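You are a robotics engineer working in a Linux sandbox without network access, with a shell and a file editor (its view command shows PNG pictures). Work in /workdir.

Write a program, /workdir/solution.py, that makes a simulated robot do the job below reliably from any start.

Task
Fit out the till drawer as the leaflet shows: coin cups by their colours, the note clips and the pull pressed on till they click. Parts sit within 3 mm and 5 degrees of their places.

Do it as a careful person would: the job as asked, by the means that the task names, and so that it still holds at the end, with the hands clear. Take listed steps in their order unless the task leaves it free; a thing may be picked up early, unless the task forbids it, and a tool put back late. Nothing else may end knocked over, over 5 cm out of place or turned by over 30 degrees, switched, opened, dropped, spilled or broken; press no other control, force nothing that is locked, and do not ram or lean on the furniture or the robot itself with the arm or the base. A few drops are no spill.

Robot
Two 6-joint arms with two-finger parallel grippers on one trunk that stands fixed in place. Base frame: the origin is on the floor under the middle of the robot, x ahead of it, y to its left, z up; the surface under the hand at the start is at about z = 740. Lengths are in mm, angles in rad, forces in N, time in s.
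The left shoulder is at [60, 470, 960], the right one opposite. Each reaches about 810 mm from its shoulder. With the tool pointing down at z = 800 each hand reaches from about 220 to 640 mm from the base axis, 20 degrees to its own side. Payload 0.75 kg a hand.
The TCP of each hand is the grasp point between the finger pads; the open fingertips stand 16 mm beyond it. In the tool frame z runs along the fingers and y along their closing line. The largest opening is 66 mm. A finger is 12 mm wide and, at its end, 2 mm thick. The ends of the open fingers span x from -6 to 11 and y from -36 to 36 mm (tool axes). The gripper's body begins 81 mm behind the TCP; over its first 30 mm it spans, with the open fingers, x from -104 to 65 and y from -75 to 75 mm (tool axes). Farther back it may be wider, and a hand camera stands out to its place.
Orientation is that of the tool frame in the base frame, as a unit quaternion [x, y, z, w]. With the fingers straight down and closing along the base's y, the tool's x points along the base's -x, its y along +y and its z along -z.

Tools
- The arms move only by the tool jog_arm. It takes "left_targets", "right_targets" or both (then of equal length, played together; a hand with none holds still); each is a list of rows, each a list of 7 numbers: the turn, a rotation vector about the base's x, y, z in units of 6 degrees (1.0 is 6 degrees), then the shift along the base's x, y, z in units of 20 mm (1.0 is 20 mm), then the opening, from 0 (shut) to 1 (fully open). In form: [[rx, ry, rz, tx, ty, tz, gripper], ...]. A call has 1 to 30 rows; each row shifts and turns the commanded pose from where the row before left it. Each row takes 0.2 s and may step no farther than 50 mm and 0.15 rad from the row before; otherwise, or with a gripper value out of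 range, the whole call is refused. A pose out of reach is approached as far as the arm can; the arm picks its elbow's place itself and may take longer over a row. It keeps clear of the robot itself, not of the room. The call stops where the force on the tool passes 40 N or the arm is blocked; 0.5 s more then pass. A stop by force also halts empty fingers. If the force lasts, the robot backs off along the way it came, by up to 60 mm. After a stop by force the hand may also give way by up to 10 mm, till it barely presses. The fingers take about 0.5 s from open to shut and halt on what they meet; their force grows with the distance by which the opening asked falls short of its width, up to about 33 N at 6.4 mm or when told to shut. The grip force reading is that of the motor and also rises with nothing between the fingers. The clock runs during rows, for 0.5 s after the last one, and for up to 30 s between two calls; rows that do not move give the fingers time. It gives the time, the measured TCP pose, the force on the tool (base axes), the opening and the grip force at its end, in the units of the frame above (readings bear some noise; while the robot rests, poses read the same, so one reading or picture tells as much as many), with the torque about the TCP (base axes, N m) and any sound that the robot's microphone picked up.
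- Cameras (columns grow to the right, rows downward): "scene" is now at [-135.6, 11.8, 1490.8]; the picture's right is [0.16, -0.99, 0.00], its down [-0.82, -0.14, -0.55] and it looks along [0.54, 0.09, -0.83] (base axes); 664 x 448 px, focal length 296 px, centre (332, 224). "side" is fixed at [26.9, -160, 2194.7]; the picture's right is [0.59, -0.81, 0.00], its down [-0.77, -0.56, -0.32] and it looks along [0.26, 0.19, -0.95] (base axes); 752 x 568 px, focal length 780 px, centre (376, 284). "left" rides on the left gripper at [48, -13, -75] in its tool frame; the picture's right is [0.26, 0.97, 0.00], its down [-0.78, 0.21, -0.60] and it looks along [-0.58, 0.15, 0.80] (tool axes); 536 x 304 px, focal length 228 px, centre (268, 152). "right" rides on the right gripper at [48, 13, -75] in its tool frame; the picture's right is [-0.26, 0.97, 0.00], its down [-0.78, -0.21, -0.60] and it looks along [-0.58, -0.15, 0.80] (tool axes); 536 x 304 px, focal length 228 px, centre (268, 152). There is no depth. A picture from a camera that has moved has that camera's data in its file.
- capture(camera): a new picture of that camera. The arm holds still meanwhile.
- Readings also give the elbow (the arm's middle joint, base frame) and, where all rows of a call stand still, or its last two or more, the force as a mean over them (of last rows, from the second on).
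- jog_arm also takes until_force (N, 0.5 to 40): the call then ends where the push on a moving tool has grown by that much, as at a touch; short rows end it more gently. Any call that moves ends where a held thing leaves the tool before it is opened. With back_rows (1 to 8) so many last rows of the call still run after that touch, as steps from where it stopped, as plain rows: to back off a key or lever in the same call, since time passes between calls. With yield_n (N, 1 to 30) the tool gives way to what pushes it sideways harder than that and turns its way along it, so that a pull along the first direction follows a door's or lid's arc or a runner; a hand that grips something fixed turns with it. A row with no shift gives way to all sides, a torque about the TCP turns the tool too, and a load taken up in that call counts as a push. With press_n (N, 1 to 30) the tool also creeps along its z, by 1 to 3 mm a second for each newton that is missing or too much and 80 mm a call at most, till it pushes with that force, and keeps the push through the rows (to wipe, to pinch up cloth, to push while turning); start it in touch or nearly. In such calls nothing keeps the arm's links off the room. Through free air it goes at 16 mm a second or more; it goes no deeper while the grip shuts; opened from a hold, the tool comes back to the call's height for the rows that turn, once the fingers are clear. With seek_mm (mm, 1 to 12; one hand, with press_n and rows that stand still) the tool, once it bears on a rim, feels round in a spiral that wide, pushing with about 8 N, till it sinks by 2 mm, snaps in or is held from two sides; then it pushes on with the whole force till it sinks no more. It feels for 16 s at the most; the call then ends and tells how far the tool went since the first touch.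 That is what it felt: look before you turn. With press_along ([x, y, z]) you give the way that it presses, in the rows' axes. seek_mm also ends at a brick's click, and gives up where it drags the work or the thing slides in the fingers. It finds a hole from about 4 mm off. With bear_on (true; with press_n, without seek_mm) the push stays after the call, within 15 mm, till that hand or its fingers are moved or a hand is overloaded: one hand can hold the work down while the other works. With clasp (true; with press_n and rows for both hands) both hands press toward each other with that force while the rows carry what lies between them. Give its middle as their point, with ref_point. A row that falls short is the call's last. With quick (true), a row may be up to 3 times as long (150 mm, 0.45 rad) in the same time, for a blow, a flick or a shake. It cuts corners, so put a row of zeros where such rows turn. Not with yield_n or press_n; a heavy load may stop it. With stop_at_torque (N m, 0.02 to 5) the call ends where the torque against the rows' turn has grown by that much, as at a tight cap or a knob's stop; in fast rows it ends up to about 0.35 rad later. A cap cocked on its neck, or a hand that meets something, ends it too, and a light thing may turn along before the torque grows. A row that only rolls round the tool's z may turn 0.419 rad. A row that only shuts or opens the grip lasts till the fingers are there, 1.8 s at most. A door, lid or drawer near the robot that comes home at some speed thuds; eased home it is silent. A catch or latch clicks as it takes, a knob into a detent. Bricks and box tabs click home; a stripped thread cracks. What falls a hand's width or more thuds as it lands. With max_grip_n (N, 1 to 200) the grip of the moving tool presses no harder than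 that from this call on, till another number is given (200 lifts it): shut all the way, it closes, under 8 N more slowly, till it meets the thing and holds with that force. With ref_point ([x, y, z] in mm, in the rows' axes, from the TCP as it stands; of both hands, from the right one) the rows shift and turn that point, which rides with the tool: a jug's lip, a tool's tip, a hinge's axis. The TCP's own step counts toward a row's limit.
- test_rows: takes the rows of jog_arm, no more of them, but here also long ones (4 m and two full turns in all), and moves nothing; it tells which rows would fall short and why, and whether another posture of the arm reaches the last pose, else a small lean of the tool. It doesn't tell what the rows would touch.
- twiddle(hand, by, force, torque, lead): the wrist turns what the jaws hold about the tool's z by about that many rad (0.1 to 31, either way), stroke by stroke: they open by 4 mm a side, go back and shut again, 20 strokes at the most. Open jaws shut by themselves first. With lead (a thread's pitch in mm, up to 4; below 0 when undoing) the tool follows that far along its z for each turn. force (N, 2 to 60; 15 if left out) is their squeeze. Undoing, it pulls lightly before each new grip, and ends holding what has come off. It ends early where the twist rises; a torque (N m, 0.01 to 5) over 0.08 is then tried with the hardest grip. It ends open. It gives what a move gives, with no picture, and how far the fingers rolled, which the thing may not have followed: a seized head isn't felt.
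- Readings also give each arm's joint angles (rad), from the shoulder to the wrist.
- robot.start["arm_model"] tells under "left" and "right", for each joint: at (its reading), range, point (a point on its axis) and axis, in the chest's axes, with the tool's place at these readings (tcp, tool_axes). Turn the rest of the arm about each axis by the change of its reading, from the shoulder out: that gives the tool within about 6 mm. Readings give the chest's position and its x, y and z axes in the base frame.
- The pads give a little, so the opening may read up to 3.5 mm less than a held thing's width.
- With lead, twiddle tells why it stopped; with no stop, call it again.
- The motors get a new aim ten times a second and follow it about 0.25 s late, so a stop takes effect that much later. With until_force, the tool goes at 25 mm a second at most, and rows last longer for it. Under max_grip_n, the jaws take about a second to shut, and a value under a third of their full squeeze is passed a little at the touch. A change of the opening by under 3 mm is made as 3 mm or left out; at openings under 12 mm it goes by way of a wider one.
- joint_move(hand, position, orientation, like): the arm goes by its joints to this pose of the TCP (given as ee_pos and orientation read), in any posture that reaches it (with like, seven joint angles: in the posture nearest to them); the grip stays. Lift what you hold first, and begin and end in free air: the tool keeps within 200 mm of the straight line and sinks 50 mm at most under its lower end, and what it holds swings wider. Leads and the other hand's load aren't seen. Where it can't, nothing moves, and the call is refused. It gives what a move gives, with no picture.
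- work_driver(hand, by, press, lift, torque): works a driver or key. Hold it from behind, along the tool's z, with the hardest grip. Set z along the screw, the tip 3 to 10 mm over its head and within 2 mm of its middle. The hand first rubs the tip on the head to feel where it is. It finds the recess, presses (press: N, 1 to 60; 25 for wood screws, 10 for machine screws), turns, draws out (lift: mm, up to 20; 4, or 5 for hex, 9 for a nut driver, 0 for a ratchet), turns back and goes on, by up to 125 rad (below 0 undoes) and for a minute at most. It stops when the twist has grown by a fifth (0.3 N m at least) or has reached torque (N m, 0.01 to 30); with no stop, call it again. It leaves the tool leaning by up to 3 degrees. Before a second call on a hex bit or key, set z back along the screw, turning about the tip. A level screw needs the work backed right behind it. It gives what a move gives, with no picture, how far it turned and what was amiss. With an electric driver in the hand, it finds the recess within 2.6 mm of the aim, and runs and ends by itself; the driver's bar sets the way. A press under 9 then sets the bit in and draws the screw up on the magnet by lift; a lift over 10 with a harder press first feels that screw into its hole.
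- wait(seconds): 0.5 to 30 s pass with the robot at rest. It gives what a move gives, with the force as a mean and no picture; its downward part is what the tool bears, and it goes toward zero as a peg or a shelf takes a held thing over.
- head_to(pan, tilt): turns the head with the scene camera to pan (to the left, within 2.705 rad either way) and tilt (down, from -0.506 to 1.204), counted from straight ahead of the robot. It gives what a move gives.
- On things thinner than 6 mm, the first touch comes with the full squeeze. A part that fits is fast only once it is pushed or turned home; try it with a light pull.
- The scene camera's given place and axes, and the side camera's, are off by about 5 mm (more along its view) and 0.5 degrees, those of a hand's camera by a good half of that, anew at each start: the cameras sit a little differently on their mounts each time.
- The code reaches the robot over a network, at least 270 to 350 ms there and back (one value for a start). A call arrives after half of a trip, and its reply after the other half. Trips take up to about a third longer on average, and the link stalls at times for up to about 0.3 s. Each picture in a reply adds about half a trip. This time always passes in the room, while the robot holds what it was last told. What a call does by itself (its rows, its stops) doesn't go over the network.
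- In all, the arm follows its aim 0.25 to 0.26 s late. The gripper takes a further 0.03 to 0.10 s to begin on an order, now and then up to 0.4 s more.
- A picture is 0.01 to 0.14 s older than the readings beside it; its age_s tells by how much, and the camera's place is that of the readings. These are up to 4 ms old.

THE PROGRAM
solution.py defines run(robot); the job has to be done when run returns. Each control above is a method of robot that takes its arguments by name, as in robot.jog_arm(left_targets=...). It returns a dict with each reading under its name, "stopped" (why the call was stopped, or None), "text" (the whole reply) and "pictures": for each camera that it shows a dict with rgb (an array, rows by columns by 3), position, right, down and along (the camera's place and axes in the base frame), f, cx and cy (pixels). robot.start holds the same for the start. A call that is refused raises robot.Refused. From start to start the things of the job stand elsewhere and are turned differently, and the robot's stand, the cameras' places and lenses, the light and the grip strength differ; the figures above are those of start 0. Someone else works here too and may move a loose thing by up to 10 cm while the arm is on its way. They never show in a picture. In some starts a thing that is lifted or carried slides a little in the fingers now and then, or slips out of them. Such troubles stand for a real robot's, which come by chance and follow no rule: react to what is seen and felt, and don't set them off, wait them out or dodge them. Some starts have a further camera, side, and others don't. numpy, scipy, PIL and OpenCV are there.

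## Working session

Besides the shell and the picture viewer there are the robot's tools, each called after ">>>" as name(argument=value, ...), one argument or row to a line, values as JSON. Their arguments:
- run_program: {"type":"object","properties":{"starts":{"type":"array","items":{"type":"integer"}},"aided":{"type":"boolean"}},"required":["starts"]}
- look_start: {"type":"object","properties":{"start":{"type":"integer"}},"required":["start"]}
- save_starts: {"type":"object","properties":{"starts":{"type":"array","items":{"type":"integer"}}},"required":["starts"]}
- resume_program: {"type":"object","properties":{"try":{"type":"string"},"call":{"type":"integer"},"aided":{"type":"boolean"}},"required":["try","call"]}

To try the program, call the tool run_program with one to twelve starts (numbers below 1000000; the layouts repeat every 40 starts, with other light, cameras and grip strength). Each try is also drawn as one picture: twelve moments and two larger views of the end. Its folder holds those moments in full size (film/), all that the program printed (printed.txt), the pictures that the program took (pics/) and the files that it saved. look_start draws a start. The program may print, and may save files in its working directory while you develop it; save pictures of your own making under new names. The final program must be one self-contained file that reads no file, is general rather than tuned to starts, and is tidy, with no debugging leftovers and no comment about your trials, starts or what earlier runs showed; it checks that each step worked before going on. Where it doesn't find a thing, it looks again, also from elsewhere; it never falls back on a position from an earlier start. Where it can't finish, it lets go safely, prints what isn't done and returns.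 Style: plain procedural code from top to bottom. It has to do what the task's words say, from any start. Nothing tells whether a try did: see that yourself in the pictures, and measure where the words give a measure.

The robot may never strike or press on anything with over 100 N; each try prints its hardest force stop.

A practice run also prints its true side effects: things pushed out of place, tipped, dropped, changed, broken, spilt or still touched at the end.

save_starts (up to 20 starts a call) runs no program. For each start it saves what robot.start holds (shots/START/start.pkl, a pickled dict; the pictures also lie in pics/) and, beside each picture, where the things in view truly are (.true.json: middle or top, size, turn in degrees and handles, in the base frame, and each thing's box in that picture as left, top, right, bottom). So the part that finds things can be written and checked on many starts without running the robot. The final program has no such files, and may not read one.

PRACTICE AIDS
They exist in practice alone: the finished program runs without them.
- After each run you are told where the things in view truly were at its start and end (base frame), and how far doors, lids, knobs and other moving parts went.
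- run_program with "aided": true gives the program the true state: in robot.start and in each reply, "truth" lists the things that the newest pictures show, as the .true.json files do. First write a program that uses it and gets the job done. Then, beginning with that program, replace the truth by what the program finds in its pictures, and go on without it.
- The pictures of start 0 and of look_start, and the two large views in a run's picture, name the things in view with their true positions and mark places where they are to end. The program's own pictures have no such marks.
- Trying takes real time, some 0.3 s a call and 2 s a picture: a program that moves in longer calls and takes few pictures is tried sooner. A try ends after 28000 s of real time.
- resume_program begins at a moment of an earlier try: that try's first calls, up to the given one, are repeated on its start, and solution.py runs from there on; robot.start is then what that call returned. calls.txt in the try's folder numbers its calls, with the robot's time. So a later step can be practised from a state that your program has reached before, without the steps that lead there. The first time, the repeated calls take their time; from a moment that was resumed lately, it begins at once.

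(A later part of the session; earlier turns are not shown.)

```bash
cd /workdir && cat src/09_move.py src/13_handle.py
```

```text
# ---------------------------------------------------------------- moving the arms

# For each joint: by how many rad friction holds it back, and how many N mm a rad of lag gives.
FRICTION, STIFFNESS = np.array([5, 10.5, 6, 2.5, 2.5, 3.5]) / 1000, np.array([90, 200, 200, 55, 108, 30]) * 1000


class Trouble(Exception):
    """Something did not go as it should."""


def complain(trouble):
    dev_note('TROUBLE', trouble)  # dev
    if str(trouble) != world.last_trouble:
        print('Trouble:', trouble)
    world.last_trouble = str(trouble)


def lose(thing):
    """Forgets where a thing is."""
    thing.last, arm = pose(thing), arm_of(thing)
    thing.parent, thing.M, world.unsought = None, None, True
    if arm:
        arm.held = None


def start_anew(arm):
    """Counts from where the arm stands, as the aim of its motors is no longer known."""
    arm.want, arm.aim, arm.synced = arm.q, arm.q + arm.sag + FRICTION * arm.way, False


def send(*moves, **options):
    """Plays rows; each move is (arm, rows)."""
    count = max(len(rows) for _, rows in moves)
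    try:
        reply = world.robot.jog_arm(**{arm.name + '_targets': rows + standing(arm, count - len(rows))[1] for arm, rows in moves}, **options)
    except world.robot.Refused as refusal:
        reply = dict(stopped=str(refusal))
    else:
        take_readings(reply)
    short = 'out of reach' in reply.get('text', '')
    far_off = short and any(norm(gap(arm.M, wanted(arm))[:3]) > 15 for arm, _ in moves)
    for arm, _ in moves:
        if reply['stopped'] or short or 'press_n' in options:
            start_anew(arm)
    for arm in world.arms:
        if arm.held and arm.width < arm.held.width - 1.5:
            lose(arm.held)
            raise Trouble('a part slipped out of the fingers')
    if (reply['stopped'] or far_off) and 'press_n' not in options:
        raise Trouble(reply['stopped'] or 'a hand cannot reach that far')


def rows_to(arm, aims):
    """The rows that give the joints these aims, one after the other."""
    frames, rows = forward(arm.side, np.transpose([arm.aim, *aims])), []
    for twist in map(gap, frames, frames[1:]):
        count = int(max(norm(twist[:3]) / 49, norm(twist[3:]) / .148)) + 1
        rows += count * [[*twist[3:] / count / (6 * DEG), *twist[:3] / count / 20, arm.opening / 66]]
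    arm.aim, arm.parked = aims[-1], False
    return rows


def rows_along(arm, path):
    """The rows that lead the joints through a path. Their aims run ahead by what friction and weight take from them."""
    aims = []
    for q in path - arm.offset - arm.slack:
        arm.way, arm.want = np.clip(arm.way + (q - arm.want) / .0005, -1, 1), q
        aims.append(q + arm.sag + FRICTION * arm.way)
    return rows_to(arm, aims)


def shove(arm, force):
    """The move that lets a tool, where it is held up, bear with a force for a moment."""
    step = force @ joint_twists(arm.side, arm.q, apply(forward(arm.side, arm.q), PAD))[:3] / STIFFNESS
    return arm, rows_to(arm, arm.aim + np.outer([.33, .67, 1, 1, 1, .67, .33, 0], step))


def jog(arm, path, learning=1., **options):
    """Goes through a path of the joints, and takes that share of the miss at its end for sag."""
    rows = rows_along(arm, path)
    for k in range(0, len(rows), 30):
        send((arm, rows[k:k + 30]), **options)
    dev_jog(arm, not learning)  # dev
    missed = learning * (arm.want - arm.q)
    arm.want, arm.sag = arm.want - missed, arm.sag + missed


def standing(arm, count=1):
    return arm, count * [[0] * 6 + [arm.opening / 66]]


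def set_fingers(arm, opening, **options):
    arm.opening = min(opening, 66.)
    send(standing(arm), **options)


def press(arm, way, force, reach, **options):
    """Goes on along a direction, by that many mm or so, till the tool pushes with the force."""
    ahead = forward(arm.side, backward(arm.side, shift(*20 * way) @ arm.M) - arm.offset - arm.slack)
    way = unit(gap(forward(arm.side, arm.q), ahead)[:3])
    send(standing(arm, min(30, 8 + int(reach / 3))), press_n=force, press_along=way.tolist(), **options)


def paced(side, path, pace):
    """Cuts a path into rows of about that many mm, with a gentle start and end."""
    frames = forward(side, path.T)
    done = np.cumsum([0] + [max(norm(twist[:3]), 300 * norm(twist[3:]), 1e-6) for twist in map(gap, frames, frames[1:])])
    steps = np.r_[.5, np.ones(int(done[-1] / pace)), .5]
    return np.transpose([np.interp(np.cumsum(steps) / steps.sum() * done[-1], done, q) for q in path.T])


def between(start, goal, count=12):
    twist, shares = gap(start, goal), np.linspace(0, 1, count)[:, None]
    frames = np.tile(start, (count, 1, 1))
    frames[:, :3, :3] = Rotation.from_rotvec(shares * twist[3:]).as_matrix() @ start[:3, :3]
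    frames[:, :3, 3] += shares * twist[:3]
    return frames


def wanted(arm):
    """The tool frame that was last asked for; in free air, the one that was reached."""
    return forward(arm.side, arm.want + arm.offset + arm.slack)


def slide(arm, M, pace=12, **options):
    """Leads the tool straight to a frame."""
    path = backward(arm.side, between(wanted(arm), M))
    if np.abs(np.diff(path, axis=0)).max() > .4:
        raise Trouble('the wrist would have to turn over')
    jog(arm, paced(arm.side, np.clip(path, JOINT_LOW - .1, JOINT_HIGH + .1), pace), **options)


def settle(arm, M, way, learning):
    """Draws back and comes to a tool frame along a direction, so that each joint has taken up its friction."""
    q = backward(arm.side, M)
    back = backward(arm.side, shift(*-14 * way) @ M) - q
    back = np.copysign(np.maximum(np.abs(back), [.012, .022, .018, .016, .016, .02]), back)
    jog(arm, q + np.outer([1, *np.linspace(1, 0, 8)], back), learning)


def lift(arm, height=HOVER, **options):
    slide(arm, shift(z=height) @ arm.M, 15, **options)


def route(arm, goal):
    """A path of the joints that keeps clear of everything."""
    start = backward(arm.side, arm.M)
    ends = arm_room(arm, np.array([start, goal]))
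    for attempt in range(60):
        stops = [start, goal]
        if attempt:
            rise = shift(*rng.normal(size=2) * 2 * attempt, rng.uniform(15, 40 + 12 * min(attempt, 16)))
            first, last = (backward(arm.side, rise @ forward(arm.side, q)) for q in stops)
            middle = (first + last) / 2 + rng.normal(size=6) * min(.015 * attempt, .5)
            stops[1:1] = np.clip([first, middle, last], np.maximum(JOINT_LOW, [-9, -9, .65, -9, -9, -9]), JOINT_HIGH)
        path = np.vstack([np.linspace(a, b, 10) for a, b in zip(stops, stops[1:])])
        probes = paced(arm.side, path, 25)
        ahead = 25 * np.arange(len(probes))
        needed = np.minimum(20, np.minimum(ends[0] + .1 * ahead, ends[1] + .1 * ahead[::-1]) - 2)
        if (arm_room(arm, probes) > needed).all():
            return path
    raise Trouble('no clear way for the %s arm' % arm.name)


def joint_move(arm, M):
    """After this, the aim that the motors follow is known."""
    aim, before = backward(arm.side, M), arm.q
    try:
        take_readings(world.robot.joint_move(hand=arm.name, position=M[:3, 3].tolist(), like=np.insert(aim, 2, 0).tolist(),
                                             orientation=Rotation.from_matrix(M[:3, :3]).as_quat().tolist()))
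    except world.robot.Refused:
        return
    arm.aim, arm.want, arm.way, arm.synced = aim, arm.q, np.clip((arm.q - before) / .005, -1, 1), True
    arm.sag = arm.aim - arm.q - FRICTION * arm.way


def travel(arm, M):
    if not arm.synced:
        joint_move(arm, shift(z=8) @ forward(arm.side, arm.q))
    jog(arm, paced(arm.side, route(arm, backward(arm.side, M)), 32 if arm.held else 42))


def parking(arm):
    return shift(330, 560 * arm.side, 1000) @ spin(Z, 30 * DEG * arm.side) @ spin(Y, np.pi)


def park(arm):
    if not arm.parked:
        travel(arm, parking(arm))
        arm.parked = True
# ---------------------------------------------------------------- taking, passing and setting down

def grasp_of(part):
    """The index of the listed grasp that is nearest to the way in which the part is held."""
    probes = np.array([PAD, PAD + [20, 0, 0], PAD - [0, 0, 30]])
    return norm(apply(part.kind.grasps.frames, probes) - apply(inv(part.M), probes), axis=2).sum(1).argmin()


def close_on(arm, part, index):
    """Shuts the fingers on the part. The pads centre it and turn it square to themselves."""
    grasp, width = part.kind.grasps.frames[index], part.kind.grasps.widths[index]
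    set_fingers(arm, 0, max_grip_n=part.kind.force)
    dev_note('closed', arm.name, part.name, width, arm.width)  # dev
    if not width - 5.5 < arm.width < width + 2.5:
        set_fingers(arm, width + 14)
        raise Trouble('the fingers did not close on the %s as they should' % part.name)
    M = inv(arm.M) @ pose(part)
    across, pinch = (M @ grasp)[:3, Y], apply(M @ grasp, PAD)
    square = frame_of(np.r_[0, 0, 0, np.cross(across, [0, 1, 0])])
    M = shift(*pinch * [1, 0, 1]) @ square @ shift(*-pinch) @ M
    if part.parent is not None and part.parent.side:
        part.parent.held = None
    put(part, arm, arm.M @ M, spread_of((1, .15, 1), (.25, 1.5, .15)), arm.M @ shift(*PAD))
    arm.held, part.width = part, min(arm.width, width - .7)


def let_go(arm, extra=10):
    """Opens the fingers; the part stays where it is."""
    part, arm.held = arm.held, None
    put(part, None, pose(part), spread_of((1.5, 1.5, 1), (1, 1, 1.5)))
    set_fingers(arm, part.width + 1 + extra)


def take(part, arm, index, extra):
    """Comes down on a part that rests, and grips it."""
    grasp, width = part.kind.grasps.frames[index], part.kind.grasps.widths[index]
    park(other(arm))
    arm.opening, expected = 66., pose(part)
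    travel(arm, shift(z=HOVER) @ expected @ grasp)
    loosen(part, part.kind.leeway / 16)
    seen, inspected, part.inspected = look(arm.camera, part), part.inspected, False
    if not (inspected if seen is None else seen) or certainty(part) < 3:
        part.inspected = inspect(part) or seen
        if not part.inspected:
            lose(part)
            raise Trouble('the %s is not where it was' % part.name)
        part.leads = part.leads + 1
        return False
    if np.abs(apply(pose(part), part.shape.corners) - apply(expected, part.shape.corners)).max() > 12:
        return False
    arm.opening, across = min(width + extra, 66), (pose(part) @ grasp)[:3, Y]
    up = unit([0, 0, 1] - across[Z] * across)
    slide(arm, shift(*30 * up) @ pose(part) @ grasp, 15)
    if look(arm.camera, part) is False:
        lift(arm, 40)
        return False
    part.misses += 1
    slide(arm, shift(*14 * up) @ pose(part) @ grasp, 10)
    if norm(gap(arm.M, shift(*14 * up) @ pose(part) @ grasp)[:3]) > 2:
        settle(arm, shift(*14 * up) @ pose(part) @ grasp, -up, 1)
    slide(arm, pose(part) @ grasp, 5)
    try:
        if norm(gap(arm.M, pose(part) @ grasp)[:3]) > 4:
            raise Trouble('the fingers met something on the way to the %s' % part.name)
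        close_on(arm, part, index)
    except Trouble:
        lift(arm)
        loosen(part, *leeway(part))
        raise
    part.misses = 0
    return True


def check_held(arm):
    """Looks how the part lies in the fingers."""
    part = arm.held
    loosen(part, spread_of((1.5, 0, 1.5), (0, 1.5, 0)), arm.M @ shift(*PAD))
    return look(arm.camera, part)


def pass_on(giver, index, M):
    """The other hand takes the part by the given grasp, with the giver's tool at frame M."""
    taker, part = other(giver), giver.held
    grasp, width = part.kind.grasps.frames[index], part.kind.grasps.widths[index]
    park(taker)
    travel(giver, M)
    check_held(giver)
    taker.opening = min(width + 20, 66)
    travel(taker, pose(part) @ grasp @ shift(z=-55))
    look(taker.camera, part)
    slide(taker, pose(part) @ grasp @ shift(z=-25))
    look(taker.camera, part)
    slide(taker, pose(part) @ grasp @ shift(z=-7), 8)
    slide(taker, pose(part) @ grasp, 5)
    given = part.width
    try:
        close_on(taker, part, index)
    except Trouble:
        slide(taker, taker.M @ shift(z=-55))
        raise
    set_fingers(giver, given + 16)
    slide(giver, giver.M @ shift(z=-55))
    park(giver)


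def set_down(arm, M):
    """Sets the held part down so that it rests at frame M."""
    part = arm.held
    park(other(arm))
    box_was = pose(world.box)
    travel(arm, shift(z=HOVER) @ M @ inv(part.M))
    check_held(arm)
    if in_box(M[:3, 3]):
        M = pose(world.box) @ inv(box_was) @ M
    slide(arm, shift(z=8) @ M @ inv(part.M))
    slide(arm, shift(z=-1.5) @ M @ inv(part.M), 4, learning=0)
    let_go(arm)
    lift(arm)


def put_away(arm):
    """Sets the held part down in any way in which it can rest; a little short of the table where the fingers stand out."""
    part = arm.held
    holds, keep_off = [(arm, inv(part.M), part.width)], [(world.box_room, pose(world.box))]
    for rise in (0, 4, 8, 20):
        for k in np.argsort(part.kind.rest_costs[:, grasp_of(part)]):
            M = free_spot(part, shift(z=rise) @ part.kind.rests[k], holds, keep_off)
            if M is not None:
                set_down(arm, M)
                return put(part, None, shift(z=-rise) @ M, part.kind.leeway / 4)
    raise Trouble('no free spot for the %s' % part.name)


def empty_hands():
    for arm in world.arms:
        if arm.held:
            put_away(arm)


def nudge(part):
    """Pushes a part that cannot be taken toward more room and nearer to an arm."""
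    count, choices = 8000, []
    skin, others = apply(pose(part), part.shape.skin), bodies_on_table(part)
    middle, turns, touches = skin.mean(0), rng.uniform(-np.pi, np.pi, (3, count)), rng.choice(skin, count)
    ways = spin(Z, turns[0])[:, :3, X]
    starts = spin(Z, turns[1]) @ spin(Y, np.pi - rng.uniform(0, 1.1, count)) @ spin(Z, turns[2]) @ shift(*-TIP)
    starts[:, :3, 3] += touches - 12 * ways - [0, 0, 5]
    ends = starts.copy()
    ends[:, :3, 3] += 50 * ways
    room = room_around(rng.choice(skin, 60) + 38 * ways[:, None] + [0, 0, 3], others, 12, -np.inf).min(1)
    losses = norm((middle + 38 * ways - [400, np.copysign(330, middle[Y]), 0]) * [.3, .12, 0], axis=1) + np.where(room > 0, -room / 2, np.inf)
    losses += np.abs(np.cross(touches - middle, ways)[:, Z]) / 6 + touches[:, Z] / 4
    for arm in world.arms:
        best = cheapest(strain(arm, starts) + strain(arm, ends) + losses, 400)
        costs = stance_cost(arm, starts[best], 0, bodies_on_table()) + stance_cost(arm, ends[best], 0, others) + losses[best]
        choices += [(costs[k], arm, best[k]) for k in cheapest(costs, 1)]
    if not choices:
        lose(part)
        raise Trouble('the %s can be neither taken nor pushed' % part.name)
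    _, arm, k = min(choices, key=lambda choice: choice[0])
    dev_note('MARK', 'NUDGE')  # dev
    park(other(arm))
    arm.opening = 0
    travel(arm, shift(z=HOVER) @ starts[k])
    slide(arm, shift(z=10) @ starts[k])
    lose(part)
    slide(arm, starts[k], 5, learning=0)
    slide(arm, ends[k], 5, learning=0)
    lift(arm)


def change_grip(arm, place, limit):
    """Passes the held part on or sets it down, if that leads home at a cost under the limit.
    Each kind of change that is tried costs more from then on, so that no way is tried for ever."""
    part, kind, grasps, side = arm.held, place.kind, place.kind.grasps, int(arm is world.arms[1])
    for _ in range(8):
        taking = onward_costs(place) + grasps.costs
        passing = np.where(kind.apart[grasp_of(part)], place.passing[side] + taking[1 - side], np.inf)
        setting = place.setting[side, :, :, None] + (kind.rest_costs + kind.rest_costs[:, [grasp_of(part)]])[:, None] + taking
        dev_note('change', passing.min(), setting.min())  # dev
        if min(passing.min(), setting.min()) >= limit:
            break
        if passing.min() < setting.min():
            for index in cheapest(passing, 10):
                place.passing[side] += .5
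                M = meeting(arm, grasps.frames[index], grasps.widths[index])
                if M is not None:
                    pass_on(arm, index, M)
                    return True
        else:
            rest, taker, _ = np.unravel_index(setting.argmin(), setting.shape)
            for index in cheapest(setting[rest, taker], 5):
                place.setting[side, rest, taker] += 2
                M = free_spot(part, kind.rests[rest], [(arm, inv(part.M), part.width), (world.arms[taker], grasps.frames[index], grasps.widths[index])])
                if M is not None:
                    set_down(arm, M)
                    return True
    return False
```

```bash
cd /workdir && cat src/10_look.py src/11_kinds.py
```

```text
# ---------------------------------------------------------------- looking for things and at things

def snap(camera):
    reply = world.robot.capture(camera=camera.name)
    shot, arm = reply['pictures'][camera.name], camera.parent
    camera.pic = picture(shot)
    dev_snap(camera, reply)  # dev
    if arm:
        arm.q = sharpen(arm.side, arm.q, arm.lens, shot['position'])
        imagine(arm)
    return shot


def quality(fit):
    return 0 if fit is None or fit.count <= 16 or fit.surprise > 40 else (fit.score + fit.weakest) / 2


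def seated_spread(place, depth):
    """The spread of a part that is guided in its place but may stand that far out; and the frame that it is counted in."""
    along, radius = np.abs(place.way), place.kind.shape.radius
    tilts = np.minimum(np.where(along, 40, 57 * depth) / radius, 4)
    return spread_of(np.where(along, depth, .5), tilts), pose(world.box) @ shift(*place.M[:3, 3])


def leeway(thing):
    """How a thing may have shifted unseen: a spread, and the frame that it is counted in."""
    arm = arm_of(thing)
    if arm:
        return spread_of((7, .2, 7), (.3, 8, .3)), arm.M @ shift(*PAD)
    if thing.parent is world.box:
        return next(seated_spread(place, 6) for place in world.places if place.part is thing)
    return free_play(thing.kind, pose(thing)), None


def best_fit(camera, thing):
    """Fits the thing where it is expected. Where that goes badly it looks wider, and then whether the thing has shifted."""
    fit = match(camera, thing)
    if fit is None or fit.count <= thing.kind.least:
        return None
    dev_fit(camera, thing, fit)  # dev

    def bettered(spread):
        again = max((match(camera, thing, spread=spread) for _ in range(2)), key=quality)
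        dev_fit(camera, thing, again, 'again')  # dev
        return again if quality(again) > max(quality(fit) + .06, thing.kind.fair) and again.count > .6 * fit.count else None

    if quality(fit) < .58:
        fit = bettered(3 * relation(thing, camera)[1]) or fit
    if quality(fit) < .56 or fit.surprise > 20:
        kept = world.cov.copy()
        loosen(thing, *leeway(thing))
        shifted = bettered(None)
        if shifted:
            return shifted
        world.cov = kept
    return fit


def own_edges(edges, rival):
    """Which of the edge points lie on no edge of the rival."""
    apart = edges.pixels[:, None] - rival.pixels
    return ~((np.abs((apart * rival.normal).sum(2)) < 2) & (norm(apart, axis=2) < 20) & (np.abs(edges.normal @ rival.normal.T) > .85)).any(1)


def turn_round(camera, thing, M):
    """Weighs frame M against those that look much the same, by the edges in which they differ. True if one of them wins."""
    exact, leads = spread_of(.05, .02), []
    for turn in thing.kind.unlike:
        fits = [match(camera, thing, M @ T, exact) for T in (np.eye(4), turn)]
        if None in fits:
            return False
        leads.append(np.subtract(*[(a.trust - .35)[own_edges(a.edges, b.edges)].sum() for a, b in (fits, fits[::-1])]))
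    thing.leads = thing.leads + np.array(leads)
    dev_note('  way round', thing.name, np.round(leads, 1), np.round(thing.leads, 1))  # dev
    if thing.leads.min() > -2.5:
        return False
    turn = thing.kind.unlike[thing.leads.argmin()]
    change = np.eye(len(world.cov))
    change[thing.slot, thing.slot] = adjoint(inv(turn))
    thing.M, thing.leads, world.cov = thing.M @ turn, 0 * thing.leads, change @ world.cov @ change.T
    return True


def certainty(thing):
    """By how much the thing's way round leads over the others."""
    return thing.leads.min(initial=np.inf)


def follow(camera, thing):
    """Learns the thing's place from the last picture. True if it is seen, False if it is gone, None if that can't be told."""
    fit = best_fit(camera, thing)
    for _ in range(2):
        if fit and fit.score > .35 and camera.parent and certainty(thing) < 15 and turn_round(camera, thing, pose(thing) @ frame_of(fit.twist)):
            fit = best_fit(camera, thing)
        else:
            break
    thing.quality = quality(fit)
    if thing.quality > thing.kind.fair:
        learn(thing, camera, fit)
        return True
    return False if fit and fit.count > 2 * thing.kind.least else None


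def look(camera, *things):
    """Takes a picture and follows the box and the things in it. Tells whether the last of them is seen."""
    snap(camera)
    seen = None
    for thing in [world.box] * (known(world.box) and all(thing is not world.box for thing in things)) + list(things):
        seen = thing.seen = follow(camera, thing)
    dev_done(camera)  # dev
    return seen


def detect(camera, things):
    """Looks in the last picture for those of the things whose place isn't known, and gives the ones found.
    The surest finds are taken first."""
    missing = [thing for thing in dict(zip(map(id, things), things)).values() if thing.M is None]
    samples = list({thing.name: thing for thing in missing}.values()) * (1 if camera.parent else 2)
    finds = [(*find, thing.kind) for thing in samples for find in judge_all(camera, thing)]
    dev_note('  finds', camera.name, {n.name: sorted([round(float(f[0]), 2) for f in finds if f[2].name == n.name])[:-5:-1] for n in missing})  # dev
    for score, M, kind in sorted(finds, key=lambda find: -find[0]):
        thing = next((thing for thing in missing if thing.kind is kind and thing.M is None), None)
        if thing is None or score < kind.sure - .06 * (camera.parent is None):
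            continue
        points, taken = apply(M, kind.shape.inner), [t for t in world.fixtures + world.parts if known(t) and t.name != kind.holder]
        if np.mean(room_around(points, [(t.shape, pose(t)) for t in taken], 5, -np.inf) < 4) > (.2 if kind.grasps else .5):
            continue
        put(thing, None, M, free_play(kind, M) + spread_of((6, 6, 0), (0, 0, 1)))
        thing.leads, thing.doubts = np.zeros(len(kind.unlike)), 0
        thing.seen = follow(camera, thing)
        dev_note('  detect', thing.name, round(score, 2), M[:3, 3].round(), thing.seen)  # dev
        if not thing.seen and kind.grasps:
            thing.M = None
    dev_done(camera)  # dev
    return list(filter(known, missing))


def corner_doubt(thing, spread, weights=np.eye(3)):
    """How unsure the thing's worst corner is in its worst direction."""
    slopes = [weights @ adjoint(shift(*-corner))[:3] for corner in (thing.shape.low, thing.shape.high)]
    return max(np.linalg.eigvalsh(J @ spread @ J.T)[-1] for J in slopes) ** .5


def view_gain(camera, things):
    """How much a picture would tell about the things."""
    view, gain = inv(pose(camera)), 0
    for thing in things:
        M = view @ pose(thing)
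        others = neighbours(camera, thing, M)
        edges = visible_edges(camera.pic, thing.shape, M, others, view[:3, Z])
        info = edges.slope.T @ edges.slope / (4 + len(edges.index) / 30) * (len(edges.index) > 1.5 * thing.kind.least)
        before = relation(thing, camera)[1] + spread_of(.3, .2)
        after = inv(inv(before) + info)
        gain += np.linalg.slogdet(before @ inv(after))[1] / 2 + 6 * np.log(corner_doubt(thing, before) / corner_doubt(thing, after))
        if certainty(thing) < 4:
            rival = visible_edges(camera.pic, thing.shape, M @ thing.kind.unlike[thing.leads.argmin()], others, view[:3, Z])
            gain += min(own_edges(edges, rival).sum() + own_edges(rival, edges).sum(), 40) / 4
    return gain


def views_of(arm, target, distance, field):
    """Tool frames from which the hand's camera sees a point within a field between the fingers, and their costs."""
    count = 2500
    turns, aims = rng.uniform(-np.pi, np.pi, (2, count)), rng.uniform([-field, -.3, 1], [field, field - .25, 1], (count, 3))
    frames = spin(Z, turns[0]) @ spin(Y, np.pi - rng.uniform(0, 1.1, count)) @ spin(Z, turns[1])
    spots = apply(arm.camera.M, aims * rng.uniform(.8, 1.3, (count, 1)) * distance)
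    rays = unit(apply(frames, (spots - arm.camera.M[:3, 3])[:, None])[:, 0])
    frames[:, :3, 3] = target - apply(frames, spots[:, None])[:, 0]
    away = np.abs(backward(arm.side, frames) - arm.q).max(1)
    costs = np.where(rays[:, Z] < -.45, .4 * strain(arm, frames) + .7 * away + rays[:, Z], np.inf)
    best = cheapest(costs + rng.uniform(0, 8, count), 80)
    return frames[best], costs[best]


def go_and_see(target, things=(), arms=None, distance=170, margin=22):
    """Brings the camera of a free hand to where it sees the most of the things. Gives that camera."""
    choices = []
    for arm in arms or [arm for arm in world.arms if not arm.held]:
        frames, costs = views_of(arm, target, distance, .4 if things else .1)
        if len(frames) == 0:
            continue
        arm.opening, was = 66., arm.opening
        clear = arm_room(arm, backward(arm.side, frames), margin + 1) > margin
        arm.opening = was
        for M, cost in list(zip(frames[clear], costs[clear]))[:20]:
            imagine(arm, M)
            choices.append((cost + arm.parked - view_gain(arm.camera, things), arm, M))
        imagine(arm)
    if not choices:
        if distance > 330:
            raise Trouble('no place to look from')
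        return go_and_see(target, things, arms, 1.3 * distance, margin)
    _, arm, M = min(choices, key=lambda choice: choice[0])
    if not other(arm).held:
        park(other(arm))
    arm.opening = 66.
    travel(arm, M)
    return arm.camera


def inspect(thing, *also):
    """Looks at a thing from a good place."""
    camera = go_and_see(apply(pose(thing), thing.shape.middle), [thing, *also], distance=130 + .4 * thing.shape.radius)
    return look(camera, *also, thing)


def confirm(part):
    """Looks from close by at a part that seems to be found. If it is not there, that picture is searched for it."""
    for tries_left in (2, 1, 0):
        try:
            camera = go_and_see(apply(pose(part), part.shape.middle), [part], distance=150 + .5 * part.shape.radius, margin=45)
        except Trouble:
            break
        if look(camera, part) and judge(camera, part, pose(part))[0] > part.kind.sure - .05:
            dev_note('  confirmed', part.name, judge(camera, part, pose(part))[0])  # dev
            part.doubts = -1
            return
        dev_note('  unconfirmed', part.name, part.seen, judge(camera, part, pose(part))[0])  # dev
        part.M = None
        if not (tries_left and detect(camera, [part])):
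            break
    part.M = None


def in_sight(camera, points):
    """Which of the points the last picture shows from near enough, and clear of its rim and the fingers."""
    local = apply(inv(pose(camera)), points)
    clear = cv2.erode(colour_map(camera, 'open'), np.ones((51, 51)), borderValue=0)
    return (local[:, Z] > 0) & (norm(local, axis=1) < 370) & (sample(clear, project(camera.pic, local)) > .5)


def explore(*spots):
    """Looks at the first of the spots for all that is missing. Gives the spots that are still to be seen."""
    spots = np.array(spots)
    unseen = norm(spots - spots[0], axis=1) > 60
    try:
        camera = go_and_see(spots[0], distance=235, margin=55)
    except Trouble:
        return spots[unseen]
    review(camera)
    unseen &= ~in_sight(camera, spots)
    detect(camera, [world.box, *world.fixtures])
    for part in detect(camera, world.parts):
        if world.begun or not part.kind.plain:
            confirm(part)
    return spots[unseen]


def loose_parts():
    return [part for part in world.parts if part.M is not None and part.parent is None]


def review(camera):
    """Takes a picture and checks all the loose parts that it shows. What is missed more often than seen is gone."""
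    things = loose_parts()
    look(camera, *filter(known, world.fixtures[1:]), *things)
    for thing in things:
        thing.doubts = max(thing.doubts + {True: -1, False: 1, None: 0}[thing.seen], -1)
        if thing.doubts > 0:
            dev_note('  gone', thing.name)  # dev
            lose(thing)


def find_lost():
    """Looks for what has gone missing since the last search."""
    if not known(world.box):
        search([world.box])
    if not known(world.box):
        raise Trouble('the box was not found')
    if world.unsought:
        search(world.parts)


def search(things):
    """Finds the things whose place isn't known: with the head's camera, then with the hands' all over the table."""
    for arm in world.arms:
        park(arm)
    look(world.scene)
    detect(world.scene, [thing for thing in things if thing.kind.plain and not may_be_perched(thing.kind)])
    missing = {thing.name: thing.kind for thing in things if thing.M is None}
    hints = [suggest(world.scene, kind) for kind in missing.values()]
    spots = [thing.last[:3, 3] * [1, 1, 0] + [0, 0, TABLE] for thing in things if thing.M is None and thing.last is not None]
    spots += [frames[k][:3, 3] for k in range(6) for frames in hints if k < len(frames)]
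    spots += [(x, y, TABLE) for y in range(540, -541, -180) for x in (280, 460, 640)]
    spots = np.vstack([spots, rng.uniform([200, -650, TABLE], [750, 650, TABLE], (400, 3))])
    spots = spots[over_table(spots) > -world.overhang / 2]
    while len(spots) and not all(map(known, things)):
        spots = explore(*spots)
    world.unsought = False


def take_stock():
    """Makes sure of all the loose parts. What no hand's camera has seen, or the head's camera misses now, is looked at."""
    for arm in world.arms:
        park(arm)
    look(world.scene, *loose_parts())
    for part in loose_parts():
        part.doubts = max(part.doubts, 0 if part.seen is False else -1)
    for searches_left in (2, 1, 0):
        for part in loose_parts():
            if known(part) and part.doubts >= 0:
                explore(pose(part)[:3, 3])
        if all(map(known, world.fixtures + world.parts)) or not searches_left:
            break
        search(world.fixtures + world.parts)
# ---------------------------------------------------------------- the kinds of things, and how a hand can hold them

PAD, TIP = np.array([2.3, 0, 11]), np.array([2.6, 0, 16])
PASSING, SETTING_DOWN, RUN_UP = 6., 6., 27.


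def grasps_on(shape, sites):
    """All ways to pinch a shape. A site is (point between the pads, closing direction, width, cost)."""
    rows = []
    for point, across, width, cost in sites:
        base = shift(*point)
        base[:3, :3] = Rotation.align_vectors([across], [[0, 1, 0]])[0].as_matrix()
        rows += [(base @ spin(Y, lean) @ spin(Z, turn) @ shift(*-PAD), width, cost)
                 for lean in np.arange(0, 360, 15) * DEG for turn in (0, np.pi)]
    frames, widths, costs = map(np.array, zip(*rows))
    clear = np.all([hand_room(arm, frames, widths + 2, [(shape, np.eye(4))], 2, -np.inf) > .5 for arm in world.arms], 0)
    return Record(frames=frames[clear], widths=widths[clear], costs=costs[clear])


def make_kind(name, shape, sites=(), turns=(np.eye(4),), landings=(), alike=(), unlike=(), **more):
    """turns: the ways it can be set on the table, the usual ones first. landings: more ways in which it may end a fall.
    homes: the frames it can have in its holder.
    Turned by a frame in alike it is the same; by one in unlike it only looks much the same."""
    traits = dict(usual=1, plain=True, force=200, holder=None, least=16, sure=.42, fair=.38, push=12, snaps=False,
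                  yaws=(-np.pi, np.pi), leeway=spread_of((6, 6, .5), (.4, .4, min(8, 300 / shape.radius))))
    return Record(name=name, shape=shape, grasps=grasps_on(shape, sites) if sites else None, unlike=unlike,
                  rests=[resting(shape, turn) for turn in turns], landings=[resting(shape, turn) for turn in landings],
                  alike=np.array([np.eye(4), *alike]), **{**traits, **more})


def make_kinds():
    ex, ey, ez = np.eye(3)
    upright, half = [np.eye(4)], [spin(axis, np.pi) for axis in (X, Y, Z)]
    flat, aside = ([spin(axis, s * np.pi / 2) for s in (-1, 1)] for axis in (X, Y))

    def board(name, shape, spots, turns, **more):
        _, thick, tall = shape.high - shape.low
        sites = [((x, 0, s * (tall / 2 - 9)), ey, round(thick), (x / 70) ** 2) for x in spots for s in (-1, 1)]
        sites += [((x, s * (5 - thick / 4), 0), ez, tall, 2 + (x / 70) ** 2) for x in spots for s in (-1, 1)]
        homes = np.array([shift(0, y, 4 + tall / 2) @ turn for y in np.arange(-170, 171, 2) for turn in upright + half[2:]])
        pokes = [((x, 0, tall / 2), np.pi / 2) for x in spots]
        return make_kind(name, shape, sites, turns, holder='rack', homes=homes, pokes=pokes,
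                         leeway=spread_of((5, 5, 2), (1, 1, 2)), **more)

    walls = [((x, 111, 34), ey, 10, 0) for x in (-130, -88, -56, -16, 16, 56, 88, 130)] + [((0, 111, 40), ey, 10, 1)]
    walls += [((x, y, 44), ex, 11, 0) for x in (-146.5, 146.5) for y in (-91, -53, -5, 40, 85)]
    kinds = [make_kind('box', box_shape(), walls, least=60, fair=.47, leeway=spread_of((7, 7, .1), (.03, .03, 2))),
             make_kind('leaflet', leaflet_shape(), yaws=(-2.1, -1), sure=.35, leeway=spread_of((10, 10, .5), (.4, .6, 3))),
             make_kind('rack', rack_shape(), sure=.22), make_kind('rail', rail_shape(), sure=.35),
             board('long divider', divider_shape(290, SHORT_SLOTS, 1, 'walnut'), (-96, -48, -18, 18, 48, 96), flat,
                   landings=upright + half[:1], alike=half[2:], unlike=half[:1], usual=0, entry=46, guided=40, push=0),
             board('short divider', divider_shape(208, (-87, -31), -1, 'birch'), (-59, -10, 20, 50, 78), flat,
                   landings=upright + half[:1], unlike=half, usual=0, entry=34, guided=8),
             board('front', front_shape(), (-90, -45, 0, 45, 90), upright + flat, unlike=half[2:], entry=46, guided=40)]
    sites = [(np.multiply(point, s), *more) for s in (-1, 1) for point, *more in
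             [((0, 0, 14.5), ey, 49, 0), ((0, 0, 13.5), ex, 32, .5), ((12, 0, 0), ey, 49, 2), ((0, 19, 0), ex, 32, 2)]]
    pokes = [((0, 23 * s, 20), np.pi / 2) for s in (-1, 1)] + [((14.5 * s, 0, 20), 0) for s in (-1, 1)]
    kinds += [make_kind(colour + ' cup', cup_shape(colour), sites, upright + [flat[0], aside[0], half[0]], alike=half[2:],
                        unlike=half[:1], entry=40, guided=18, pokes=pokes, force=15, push=6, plain=colour != 'grey') for colour in ('red', 'yellow', 'grey')]
    sites = [((0, 0, 13.5), ex, 20, .5), ((0, 0, 13.3), ey, 16.4, 0), ((0, 0, 16), ey, 16.4, 2),
             ((0, 0, -8), ey, 16.4, 3), ((0, 0, 6), ex, 20, 2)]
    sites += [((0, y, z), across, width, 2) for y, z in [(-36, -8.3), (-60, -18.3)] for across, width in [(ex, 16.2), ((0, -.385, .923), 2.7)]]
    kinds.append(make_kind('note clip', clip_shape(), sites, aside + [spin(X, -12.5 * DEG), spin(X, 155 * DEG)], holder='rail',
                           homes=np.array([shift(x, 0, 27.3) @ turn for x in np.arange(-100, 101, 2) for turn in upright + half[2:]]),
                           landings=flat[:1], usual=2, plain=False, entry=10.5, guided=6,
                           pokes=[((0, 0, 16.5), yaw) for yaw in (0, np.pi / 2)], push=28, snaps=True))
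    sites = [((x, -10, z), ey, 10, abs(x) / 10) for x in (-7, 0, 7) for z in (-6, 6)]
    sites += [((x, -7, 0), ez, 15.6, 2 + abs(x) / 20) for x in (-30, 0, 30)]
    kinds.append(make_kind('pull', pull_shape(), sites, upright + flat[1:], alike=half[1:2], entry=8, guided=5, push=0, snaps=True))
    return {kind.name: kind for kind in kinds}


def list_places():
    """The leaflet's steps: which kind of part goes where in the box, and along which way.
    Cups come in on a slant, which sets the first of two against its wall and the second against the first.
    The pull leans out a little, which keeps the inner finger off the front."""
    ex, ey, ez = np.eye(3)
    places = []

    def add(name, M, way=-ez, slant=0 * ex, beyond=0 * ex):
        kind = world.kinds[name]
        setting = SETTING_DOWN + 3 * (1 - np.eye(2))[:, None] + 6 * (np.arange(len(kind.rests)) >= kind.usual)[:, None]
        places.append(Record(number=len(places), kind=kind, M=M, way=way, slant=slant, beyond=beyond, part=None, clicks=0, done=False, box_tries=0,
                             passing=np.full(2, PASSING), setting=setting))

    for y in LONG_SLOTS[::-1]:
        add('long divider', shift(0, y, FLOOR + 13))
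    for x in SHORT_SLOTS:
        add('short divider', shift(x, 6, FLOOR + 13) @ spin(Z, np.pi / 2))
    add('front', shift(0, FRONT_SLOT, FLOOR + 23))
    for k, colour in enumerate(3 * ['red'] + 3 * ['yellow'] + 2 * ['grey']):
        side = -1 if k < 6 else 1
        add(colour + ' cup', shift(NOTCHES[k // 2] + side * (16.5, -16.5)[k % 2], np.mean(LONG_SLOTS), FLOOR + 20),
            slant=.16 * side * ex, beyond=(1.5, 4.9)[k % 2] * side * ex)
    for x in NOTCHES:
        add('note clip', shift(x, 111, 36))
    add('pull', shift(0, FRONT_SLOT, FLOOR + 23) @ spin(X, 3 * DEG) @ shift(y=-13), ey)
    return places


def add_thing(kind):
    return add_node(kind.name, None, None, spread_of(0, 0), kind.shape, kind=kind, seen=None, last=None,
                    misses=0, inspected=False, leads=np.zeros(0))
```

```bash
cd /workdir/dev && ls ../runs | tail -20 && cat tr.sh && python3 st.py 044*121 2>&1 | head -20; ls -d ../runs/044*
```

```text
042_start100
042_start101
042_start105
042_start107
043_start108
043_start109
043_start110
043_start111
043_start112
043_start113
043_start114
043_start115
044_start108
044_start113
044_start116
044_start117
044_start118
044_start119
044_start120
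044_start121
#!/bin/bash
# tr.sh RUN from to
awk -v a=${2:-0} -v b=${3:-99999} '$1>=a && $1<=b' /workdir/runs/$1*/trace.txt | grep -v "fit \|finds\|detect\|way round\|truth\|offsets" | sed 's/np.int64//g; s/np.float64//g' | cut -c1-${4:-150}
121 -3 c c c c c c
121 -2 @67 SLID2
121 0 @83 R6 a2 36/41 51/57 a3 32/39 R(1/2)
121 1 @135 R6 a4 37/38 R(1/1)
121 2 @170 R6 L6 a3 -0/-0 R(0/0)
121 3 @222 R6 a2 11/13 7/16 28/38 48/56 a2 [279]!the short divider does not go! [280]!no free spot for the short! L6 R6 a2 -1/1 R(-1/0)
121 4 @331 R6 a5 10/14 6/15 28/37 44/51 [382]!the box is not where it! [386]!stopped in row 6 (right hand):! *thud, thud, thud [480]!the box was not found!
121 -1 @627
../runs/044_start108
../runs/044_start113
../runs/044_start116
../runs/044_start117
../runs/044_start118
../runs/044_start119
../runs/044_start120
../runs/044_start121
```

```bash
cd /workdir && cat src/14_box.py src/04_shapes.py
```

```text
# ---------------------------------------------------------------- sliding the box within reach

def check_box():
    """Where the last picture has missed the box, the head's camera decides whether it is gone."""
    box, first = world.box, world.box.quality
    if box.seen is False and not look(world.scene, box) and max(first, box.quality) < .35:
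        lose(box)
        raise Trouble('the box is not where it was')


def see_box(camera, *things):
    """Like look, for a picture that must show the box."""
    loosen(world.box, spread_of((.3, .3, 0), (0, 0, .06)))
    seen = look(camera, *things)
    check_box()
    return seen


def roomy(arm, frames, openings, place):
    """Some of the tool frames, counted from the box, that have room when the parts before the place are in."""
    bodies = [(world.box.shape, np.eye(4))] + [(earlier.kind.shape, earlier.M) for earlier in world.places[:place.number]]
    down = frames[:, Z, Z] < -.45
    frames = frames[down][hand_room(arm, frames[down], np.resize(openings, len(frames))[down], bodies, 3, 0) > .5]
    return frames[rng.permutation(len(frames))[:60]]


def reach_costs(spots, place, passing=PASSING):
    """How awkward a place is for the arms, with the box at each of the frames. The table must be under the place."""
    def least(arm, frames, openings, run_up=0):
        frames = roomy(arm, frames, openings, place)
        return np.max([descent_strain(arm, spots[:, None] @ shift(y=-back) @ frames) for back in {0, run_up}], 0).min(1, initial=40)

    kind, firm = place.kind, place.kind.grasps.costs < 2
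    grasps = np.vstack([shift(*-1.5 * place.way) @ place.M @ turn @ kind.grasps.frames[firm] for turn in kind.alike])
    sides = [np.sign(pose(part)[Y, 3]) for part in loose_parts() if part.kind is kind and abs(pose(part)[Y, 3]) > 170]
    costs = np.array([least(arm, grasps, kind.grasps.widths[firm] + 4, RUN_UP * place.way[Y])
                      + passing * np.mean(np.array(sides or [0]) == -arm.side) for arm in world.arms])
    if place.way[Y]:
        costs += [least(other(arm), back_wall_grasps()[0], 26) for arm in world.arms]
    support = over_table(apply(spots @ place.M, kind.shape.corners.reshape(-1, 3))).min(1)
    return costs.min(0) + np.clip(5 - support, 0, 20)


def box_paths(goals):
    return np.array([between(pose(world.box), goal, 6) for goal in goals])


def best_spot(places, wedged=None):
    """The frame to which the box is best slid for the places, and off a wedged part, with the parts that are in the way; or None."""
    start, count = pose(world.box), 3000
    goals = start @ spin(Z, rng.uniform(-.4, .4, count))
    goals[:, :2, 3] += rng.normal(size=(count, 2)) * rng.uniform(20, 170, (count, 1))
    corners, rim = apply(goals, RIM), np.vstack([np.linspace(a, b, 14) for a, b in zip(RIM, np.roll(RIM, 1, 0))])
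    on_table = (over_table(corners) > (-45 if places[0].kind.snaps else 10)) & (corners[..., X] > PLATFORM + 55)
    goals = np.concatenate([[start], goals[on_table.all(1) & (norm(goals[:, :2, 3] - [400, 0], axis=1) < 200)][:500]])
    swept = apply(box_paths(goals), rim)
    costs = norm(goals[:, :3, 3] - start[:3, 3], axis=1) / 100 + 6 * (np.arange(len(goals)) > 0)
    costs += np.maximum(15 - over_table(apply(goals, RIM)).min(1), 0) / 5
    blocked = []
    for thing in [fixture for fixture in world.fixtures if known(fixture)] + loose_parts():
        M = pose(thing)
        outline = ConvexHull(apply(M, thing.shape.corners.reshape(-1, 3))[:, :2]).equations
        room = (swept[..., :2] @ outline[:, :2].T + outline[:, 2]).max(3).min(2)
        blocks = (room.min(1) < min(room[0, 0] - 2, 14)) & ~in_box(M[:3, 3])
        costs += np.where(blocks, np.inf if thing.kind.grasps is None or thing.shape.radius > 100 or thing is wedged else 7, 0)
        costs += 3 * np.maximum(55 - room[:, -1], 0) * (thing is wedged)
        blocked.append((thing, blocks))
    able = np.flatnonzero(costs < np.inf)
    costs[able] += sum(reach_costs(goals[able], place) * (3 if place is places[0] else 1) for place in places)
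    best = costs.argmin()
    dev_note('box cost', costs[0], costs[best], goals[best][:2, 3], gap(start, goals[best])[5] / DEG, [t.name for t, b in blocked if b[best]])  # dev
    return (goals[best], [thing for thing, blocks in blocked if blocks[best]]) if best else None


def grip_box(arm, grasp, width):
    arm.opening = 66.
    travel(arm, shift(z=HOVER) @ pose(world.box) @ grasp)
    see_box(arm.camera)
    arm.opening = width + 14
    slide(arm, shift(z=25) @ pose(world.box) @ grasp, 15)
    slide(arm, pose(world.box) @ grasp, 7)
    set_fingers(arm, 0, max_grip_n=200)
    loosen(world.box, spread_of((2, 2, 0), (0, 0, .7)))
    dev_note('box grip', arm.name, width, arm.width)  # dev
    if not width - 5.5 < arm.width < width + 7:
        raise Trouble('the fingers did not close on the box as they should')


def release_box(arms):
    for arm in arms:
        arm.opening = arm.width + 16
    if arms:
        send(*map(standing, arms))
    for arm in arms:
        lift(arm)


def box_grips(goal):
    """Which hands take the box by which grasps, to slide it to a frame: both, if they can."""
    grasps, (left, right) = world.box.kind.grasps, world.arms
    frames = pose(world.box) @ grasps.frames
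    around = bodies_on_table(world.box, *(place.part for place in world.places))
    costs = [stance_cost(arm, frames, grasps.widths + 14, bodies_on_table()) + grasps.costs
             + stance_cost(arm, goal @ grasps.frames, grasps.widths + 16, around) for arm in world.arms]
    span = cdist(frames[:, :3, 3], frames[:, :3, 3])
    pairs = np.where(span > 170, costs[0][:, None] + costs[1] - span / 60, np.inf)
    for i, j in zip(*np.unravel_index(cheapest(pairs.ravel(), 40), pairs.shape)):
        imagine(left, frames[i])
        left.sweep = [(0, 0, HOVER)]
        room = arm_room(right, backward(right.side, np.array([frames[j], shift(z=HOVER) @ frames[j]])), 20, bodies_of(left))
        imagine(left)
        left.sweep = ()
        if room.min() > 15:
            return [(left, i), (right, j)]
    side, index = np.unravel_index(np.argmin(costs), np.shape(costs))
    if costs[side][index] == np.inf:
        raise Trouble('the box cannot be gripped')
    return [(world.arms[side], index)]


def slide_box(goal):
    grips = box_grips(goal)
    arms = [arm for arm, _ in grips]
    for arm in world.arms:
        park(arm)
    for arm, index in grips:
        grip_box(arm, world.box.kind.grasps.frames[index], world.box.kind.grasps.widths[index])
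    start = pose(world.box)
    path = between(start, goal, 4 + int(np.abs(apply(goal, RIM) - apply(start, RIM)).max() / 12))[1:]
    holds = [inv(start) @ wanted(arm) for arm in arms]
    try:
        send(*[(arm, rows_along(arm, backward(arm.side, path @ hold))) for arm, hold in zip(arms, holds)])
    finally:
        moved = np.mean([gap(start, arm.M @ inv(hold)) for arm, hold in zip(arms, holds)], 0)
        put(world.box, None, shift(*moved[:2]) @ start @ spin(Z, moved[5]), world.box.kind.leeway)
        release_box(arms)
    see_box(arms[-1].camera)
    dev_note('slid', gap(pose(world.box), goal) * [1, 1, 1, 57, 57, 57])  # dev


def move_aside(part, keep_off):
    """Sets a part down elsewhere."""
    unusual = np.arange(len(part.kind.rests))[:, None] >= part.kind.usual
    onward = np.tile((part.kind.rest_costs + 10 * unusual).min(0), (2, 1))
    for _ in range(5):
        _, arm, index, extra = best_pick([part], onward)
        hold = arm, part.kind.grasps.frames[index], part.kind.grasps.widths[index]
        spots = (free_spot(part, rest, [hold], keep_off) for rest, cost in zip(part.kind.rests, part.kind.rest_costs[:, index]) if cost < np.inf)
        M = next((M for M in spots if M is not None), None)
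        if M is None:
            onward[int(arm is world.arms[1])] = np.inf
        elif take(part, arm, index, extra):
            lift(arm)
            return set_down(arm, M)
    raise Trouble('the %s cannot be moved aside' % part.name)


def bring_box(places, wedged=None):
    """Slides the box to where the arms reach the places well, or off a wedged part. False if that is not worth it."""
    empty_hands()
    take_stock()
    for n in range(1 if wedged else 3):
        find_lost()
        spot = best_spot(places, wedged)
        if spot is None:
            return n > 0
        goal, parts = spot
        for part in parts:
            if part.misses > 2:
                make_room(part, places)
                raise Trouble('the %s is in the way of the box' % part.name)
            move_aside(part, [(world.box_room, M) for M in box_paths([goal])[0]])
        slide_box(goal)
    return True


def make_room(part, places):
    """For a part that cannot be taken: slides the box off it, or else pushes the part."""
    part.misses = 0
    if not inspect(part):
        return lose(part)
    skin = apply(pose(part), part.shape.skin)
    beside_box = not in_box(skin.mean(0)) and room_around(skin, [(world.box.shape, pose(world.box))], 30, -np.inf).min() < 25
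    if not (beside_box and bring_box(places, part)):
        nudge(part)
# ---------------------------------------------------------------- the shapes of the things and of the robot

TABLE, FLOOR, PLATFORM, PLATFORM_TOP = 740., 8., 160., 835.
FRONT_SLOT, LONG_SLOTS, SHORT_SLOTS, NOTCHES = -105., (-81., -25.), (-72., 0., 72.), (-108., -36., 36., 108.)
RIM = np.array([(-152., -116, 0), (152, -116, 0), (152, 116, 0), (-152, 116, 0)])


def post(a, b, low, high, ease_a, ease_b):
    """The outline of what stands between two slots, with a bevel on each side that is eased."""
    return [(a, low), (b, low), *([(b, high - 1.8), (b - 1.3, high)] if ease_b else [(b, high)]),
            *([(a + 1.3, high), (a, high - 1.8)] if ease_a else [(a, high)])]


def box_shape():
    """Origin under the middle, x along the long dividers, y toward the back wall."""
    pieces = [block(-152, 152, -116, 116, 0, 7.7)]
    for s in (-1, 1):
        pieces.append(block(s * 146.4, s * 152, -116, 116, 7.7, 54))
        for n, (a, b) in enumerate(spans(-116, 116, [(FRONT_SLOT, 12.5)] + [(y, 6.4) for y in LONG_SLOTS])):
            pieces.append(prism(post(a, b, 7.7, 54, n > 0, n < 3), X, s * 141, s * 146.4))
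    notches, slots = [(x, 21.2) for x in NOTCHES], [(x, 6.4) for x in SHORT_SLOTS]
    pieces.append(block(-141, 141, 111.5, 116, 7.7, 36))
    pieces += [block(a, b, 111.5, 116, 36, 42) for a, b in spans(-141, 141, notches)]
    pieces += [block(a, b, 106, 111.5, 7.7, 36) for a, b in spans(-141, 141, slots)]
    pieces += [prism(post(a, b, 36, 42, n in (2, 4, 6), n in (1, 3, 5)), Y, 106, 111.5)
               for n, (a, b) in enumerate(spans(-141, 141, notches + slots))]
    return solid(pieces, 'birch', 3)


def divider_shape(length, notches, side, colour):
    """Origin in the middle; the notches are in the upper (side 1) or the lower half (-1)."""
    teeth = [prism(post(a, b, 0, 13, n > 0, n < len(notches)), Y, -3, 3) * [1, 1, side]
             for n, (a, b) in enumerate(spans(-length / 2, length / 2, [(x, 6.6) for x in notches]))]
    return solid([block(-length / 2, length / 2, -3, 3, -13 * side, 0)] + teeth, colour)


def front_shape():
    """Origin in the middle; the holes face -y."""
    return solid([block(-145, 145, -6, 6, -23, 23)], 'oak', holes=[prism(octagon(x, 0, 4), Y, -6.1, -5) for x in (-24, 24)])


def cup_shape(colour):
    """Origin in the middle."""
    return solid([block(-16, 16, -24.5, 24.5, -20, -17)] + [block(13 * s, 16 * s, -24.5, 24.5, -17, 20) for s in (-1, 1)]
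                 + [block(-13, 13, 21.5 * s, 24.5 * s, -17, 20) for s in (-1, 1)], colour)


def clip_shape():
    """Origin between the jaws' roots; the tongue points to -y."""
    bends = [(-8.2, 3.3), (-77, -25.4), (-89.3, -21.8)]
    tongue = [prism([(y, z + t) for y, z in bends[k:k + 2] for t in (-1.45, 1.45)], X, -8.1, 8.1) for k in (0, 1)]
    return solid([block(-10, 10, -8.2, 8.2, 0, 16.5)] + [block(-10, 10, 5.4 * s, 8.2 * s, -10.5, 0) for s in (-1, 1)] + tongue, 'black')


def pull_shape():
    """The pegs point to +y; the posts end at y = 7."""
    bar = [(-10 + y * a, z * b) for y, z in [(5, 6), (3, 7.8)] for a in (-1, 1) for b in (-1, 1)]
    return solid([prism(bar, X, -38, 38)] + [block(x - 6, x + 6, -5, 7, -6, 6) for x in (-24, 24)]
                 + [prism(octagon(x, 0, 2.8), Y, 7, 15) for x in (-24, 24)], 'brass')


def rail_shape():
    return solid([block(-107, 107, -4.6, 4.6, 0, 27.3), block(-107, 107, 4.6, 34, 0, 4.3)], 'green')


def rack_shape():
    return solid([block(52 * s, 72 * s, -118, 118, 0, 14) for s in (-1, 1)]
                 + [block(-52, 52, 98 * s, 118 * s, 0, 3.7) for s in (-1, 1)], 'green')


def leaflet_shape():
    return solid([prism([(0, 0), (2, 0), (167, 254), (165, 254)], X, -213, 213)], 'white', 5)


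def taper(*sections):
    return np.array([(x, y, z) for z, x0, x1, y0, y1 in sections for x in (x0, x1) for y in (y0, y1)], float)


def finger_shape(side):
    """In the tool frame, with the hand shut."""
    root = prism([(-22.4, -39.7), (18.8, -39.7), (26.5, -47), (29, -52), (27, -58), (19, -63), (-19, -63), (-25, -55)], Y, 5.6, 23)
    pieces = [taper((16, -2.3, 7.6, 0, 1), (-39.7, -22.4, 18.8, 5.6, 25.2)), root, block(-19, 19, 7, 25, -81, -63)]
    return solid([piece * [1, side, 1] for piece in pieces], 'black', 2.2)


def hand_shape(side):
    return solid([block(-24, 24, -75, 75, -112, -81), block(-30, 30, -32, 32, -215, -112),
                  block(24, 65, -15 * side - 12, -15 * side + 12, -95, -73),
                  prism([(-24, -100), (-66, -100), (-92, -88), (-106, -118), (-70, -140), (-24, -140)], Y, -23, 23)], 'black', 7)
```

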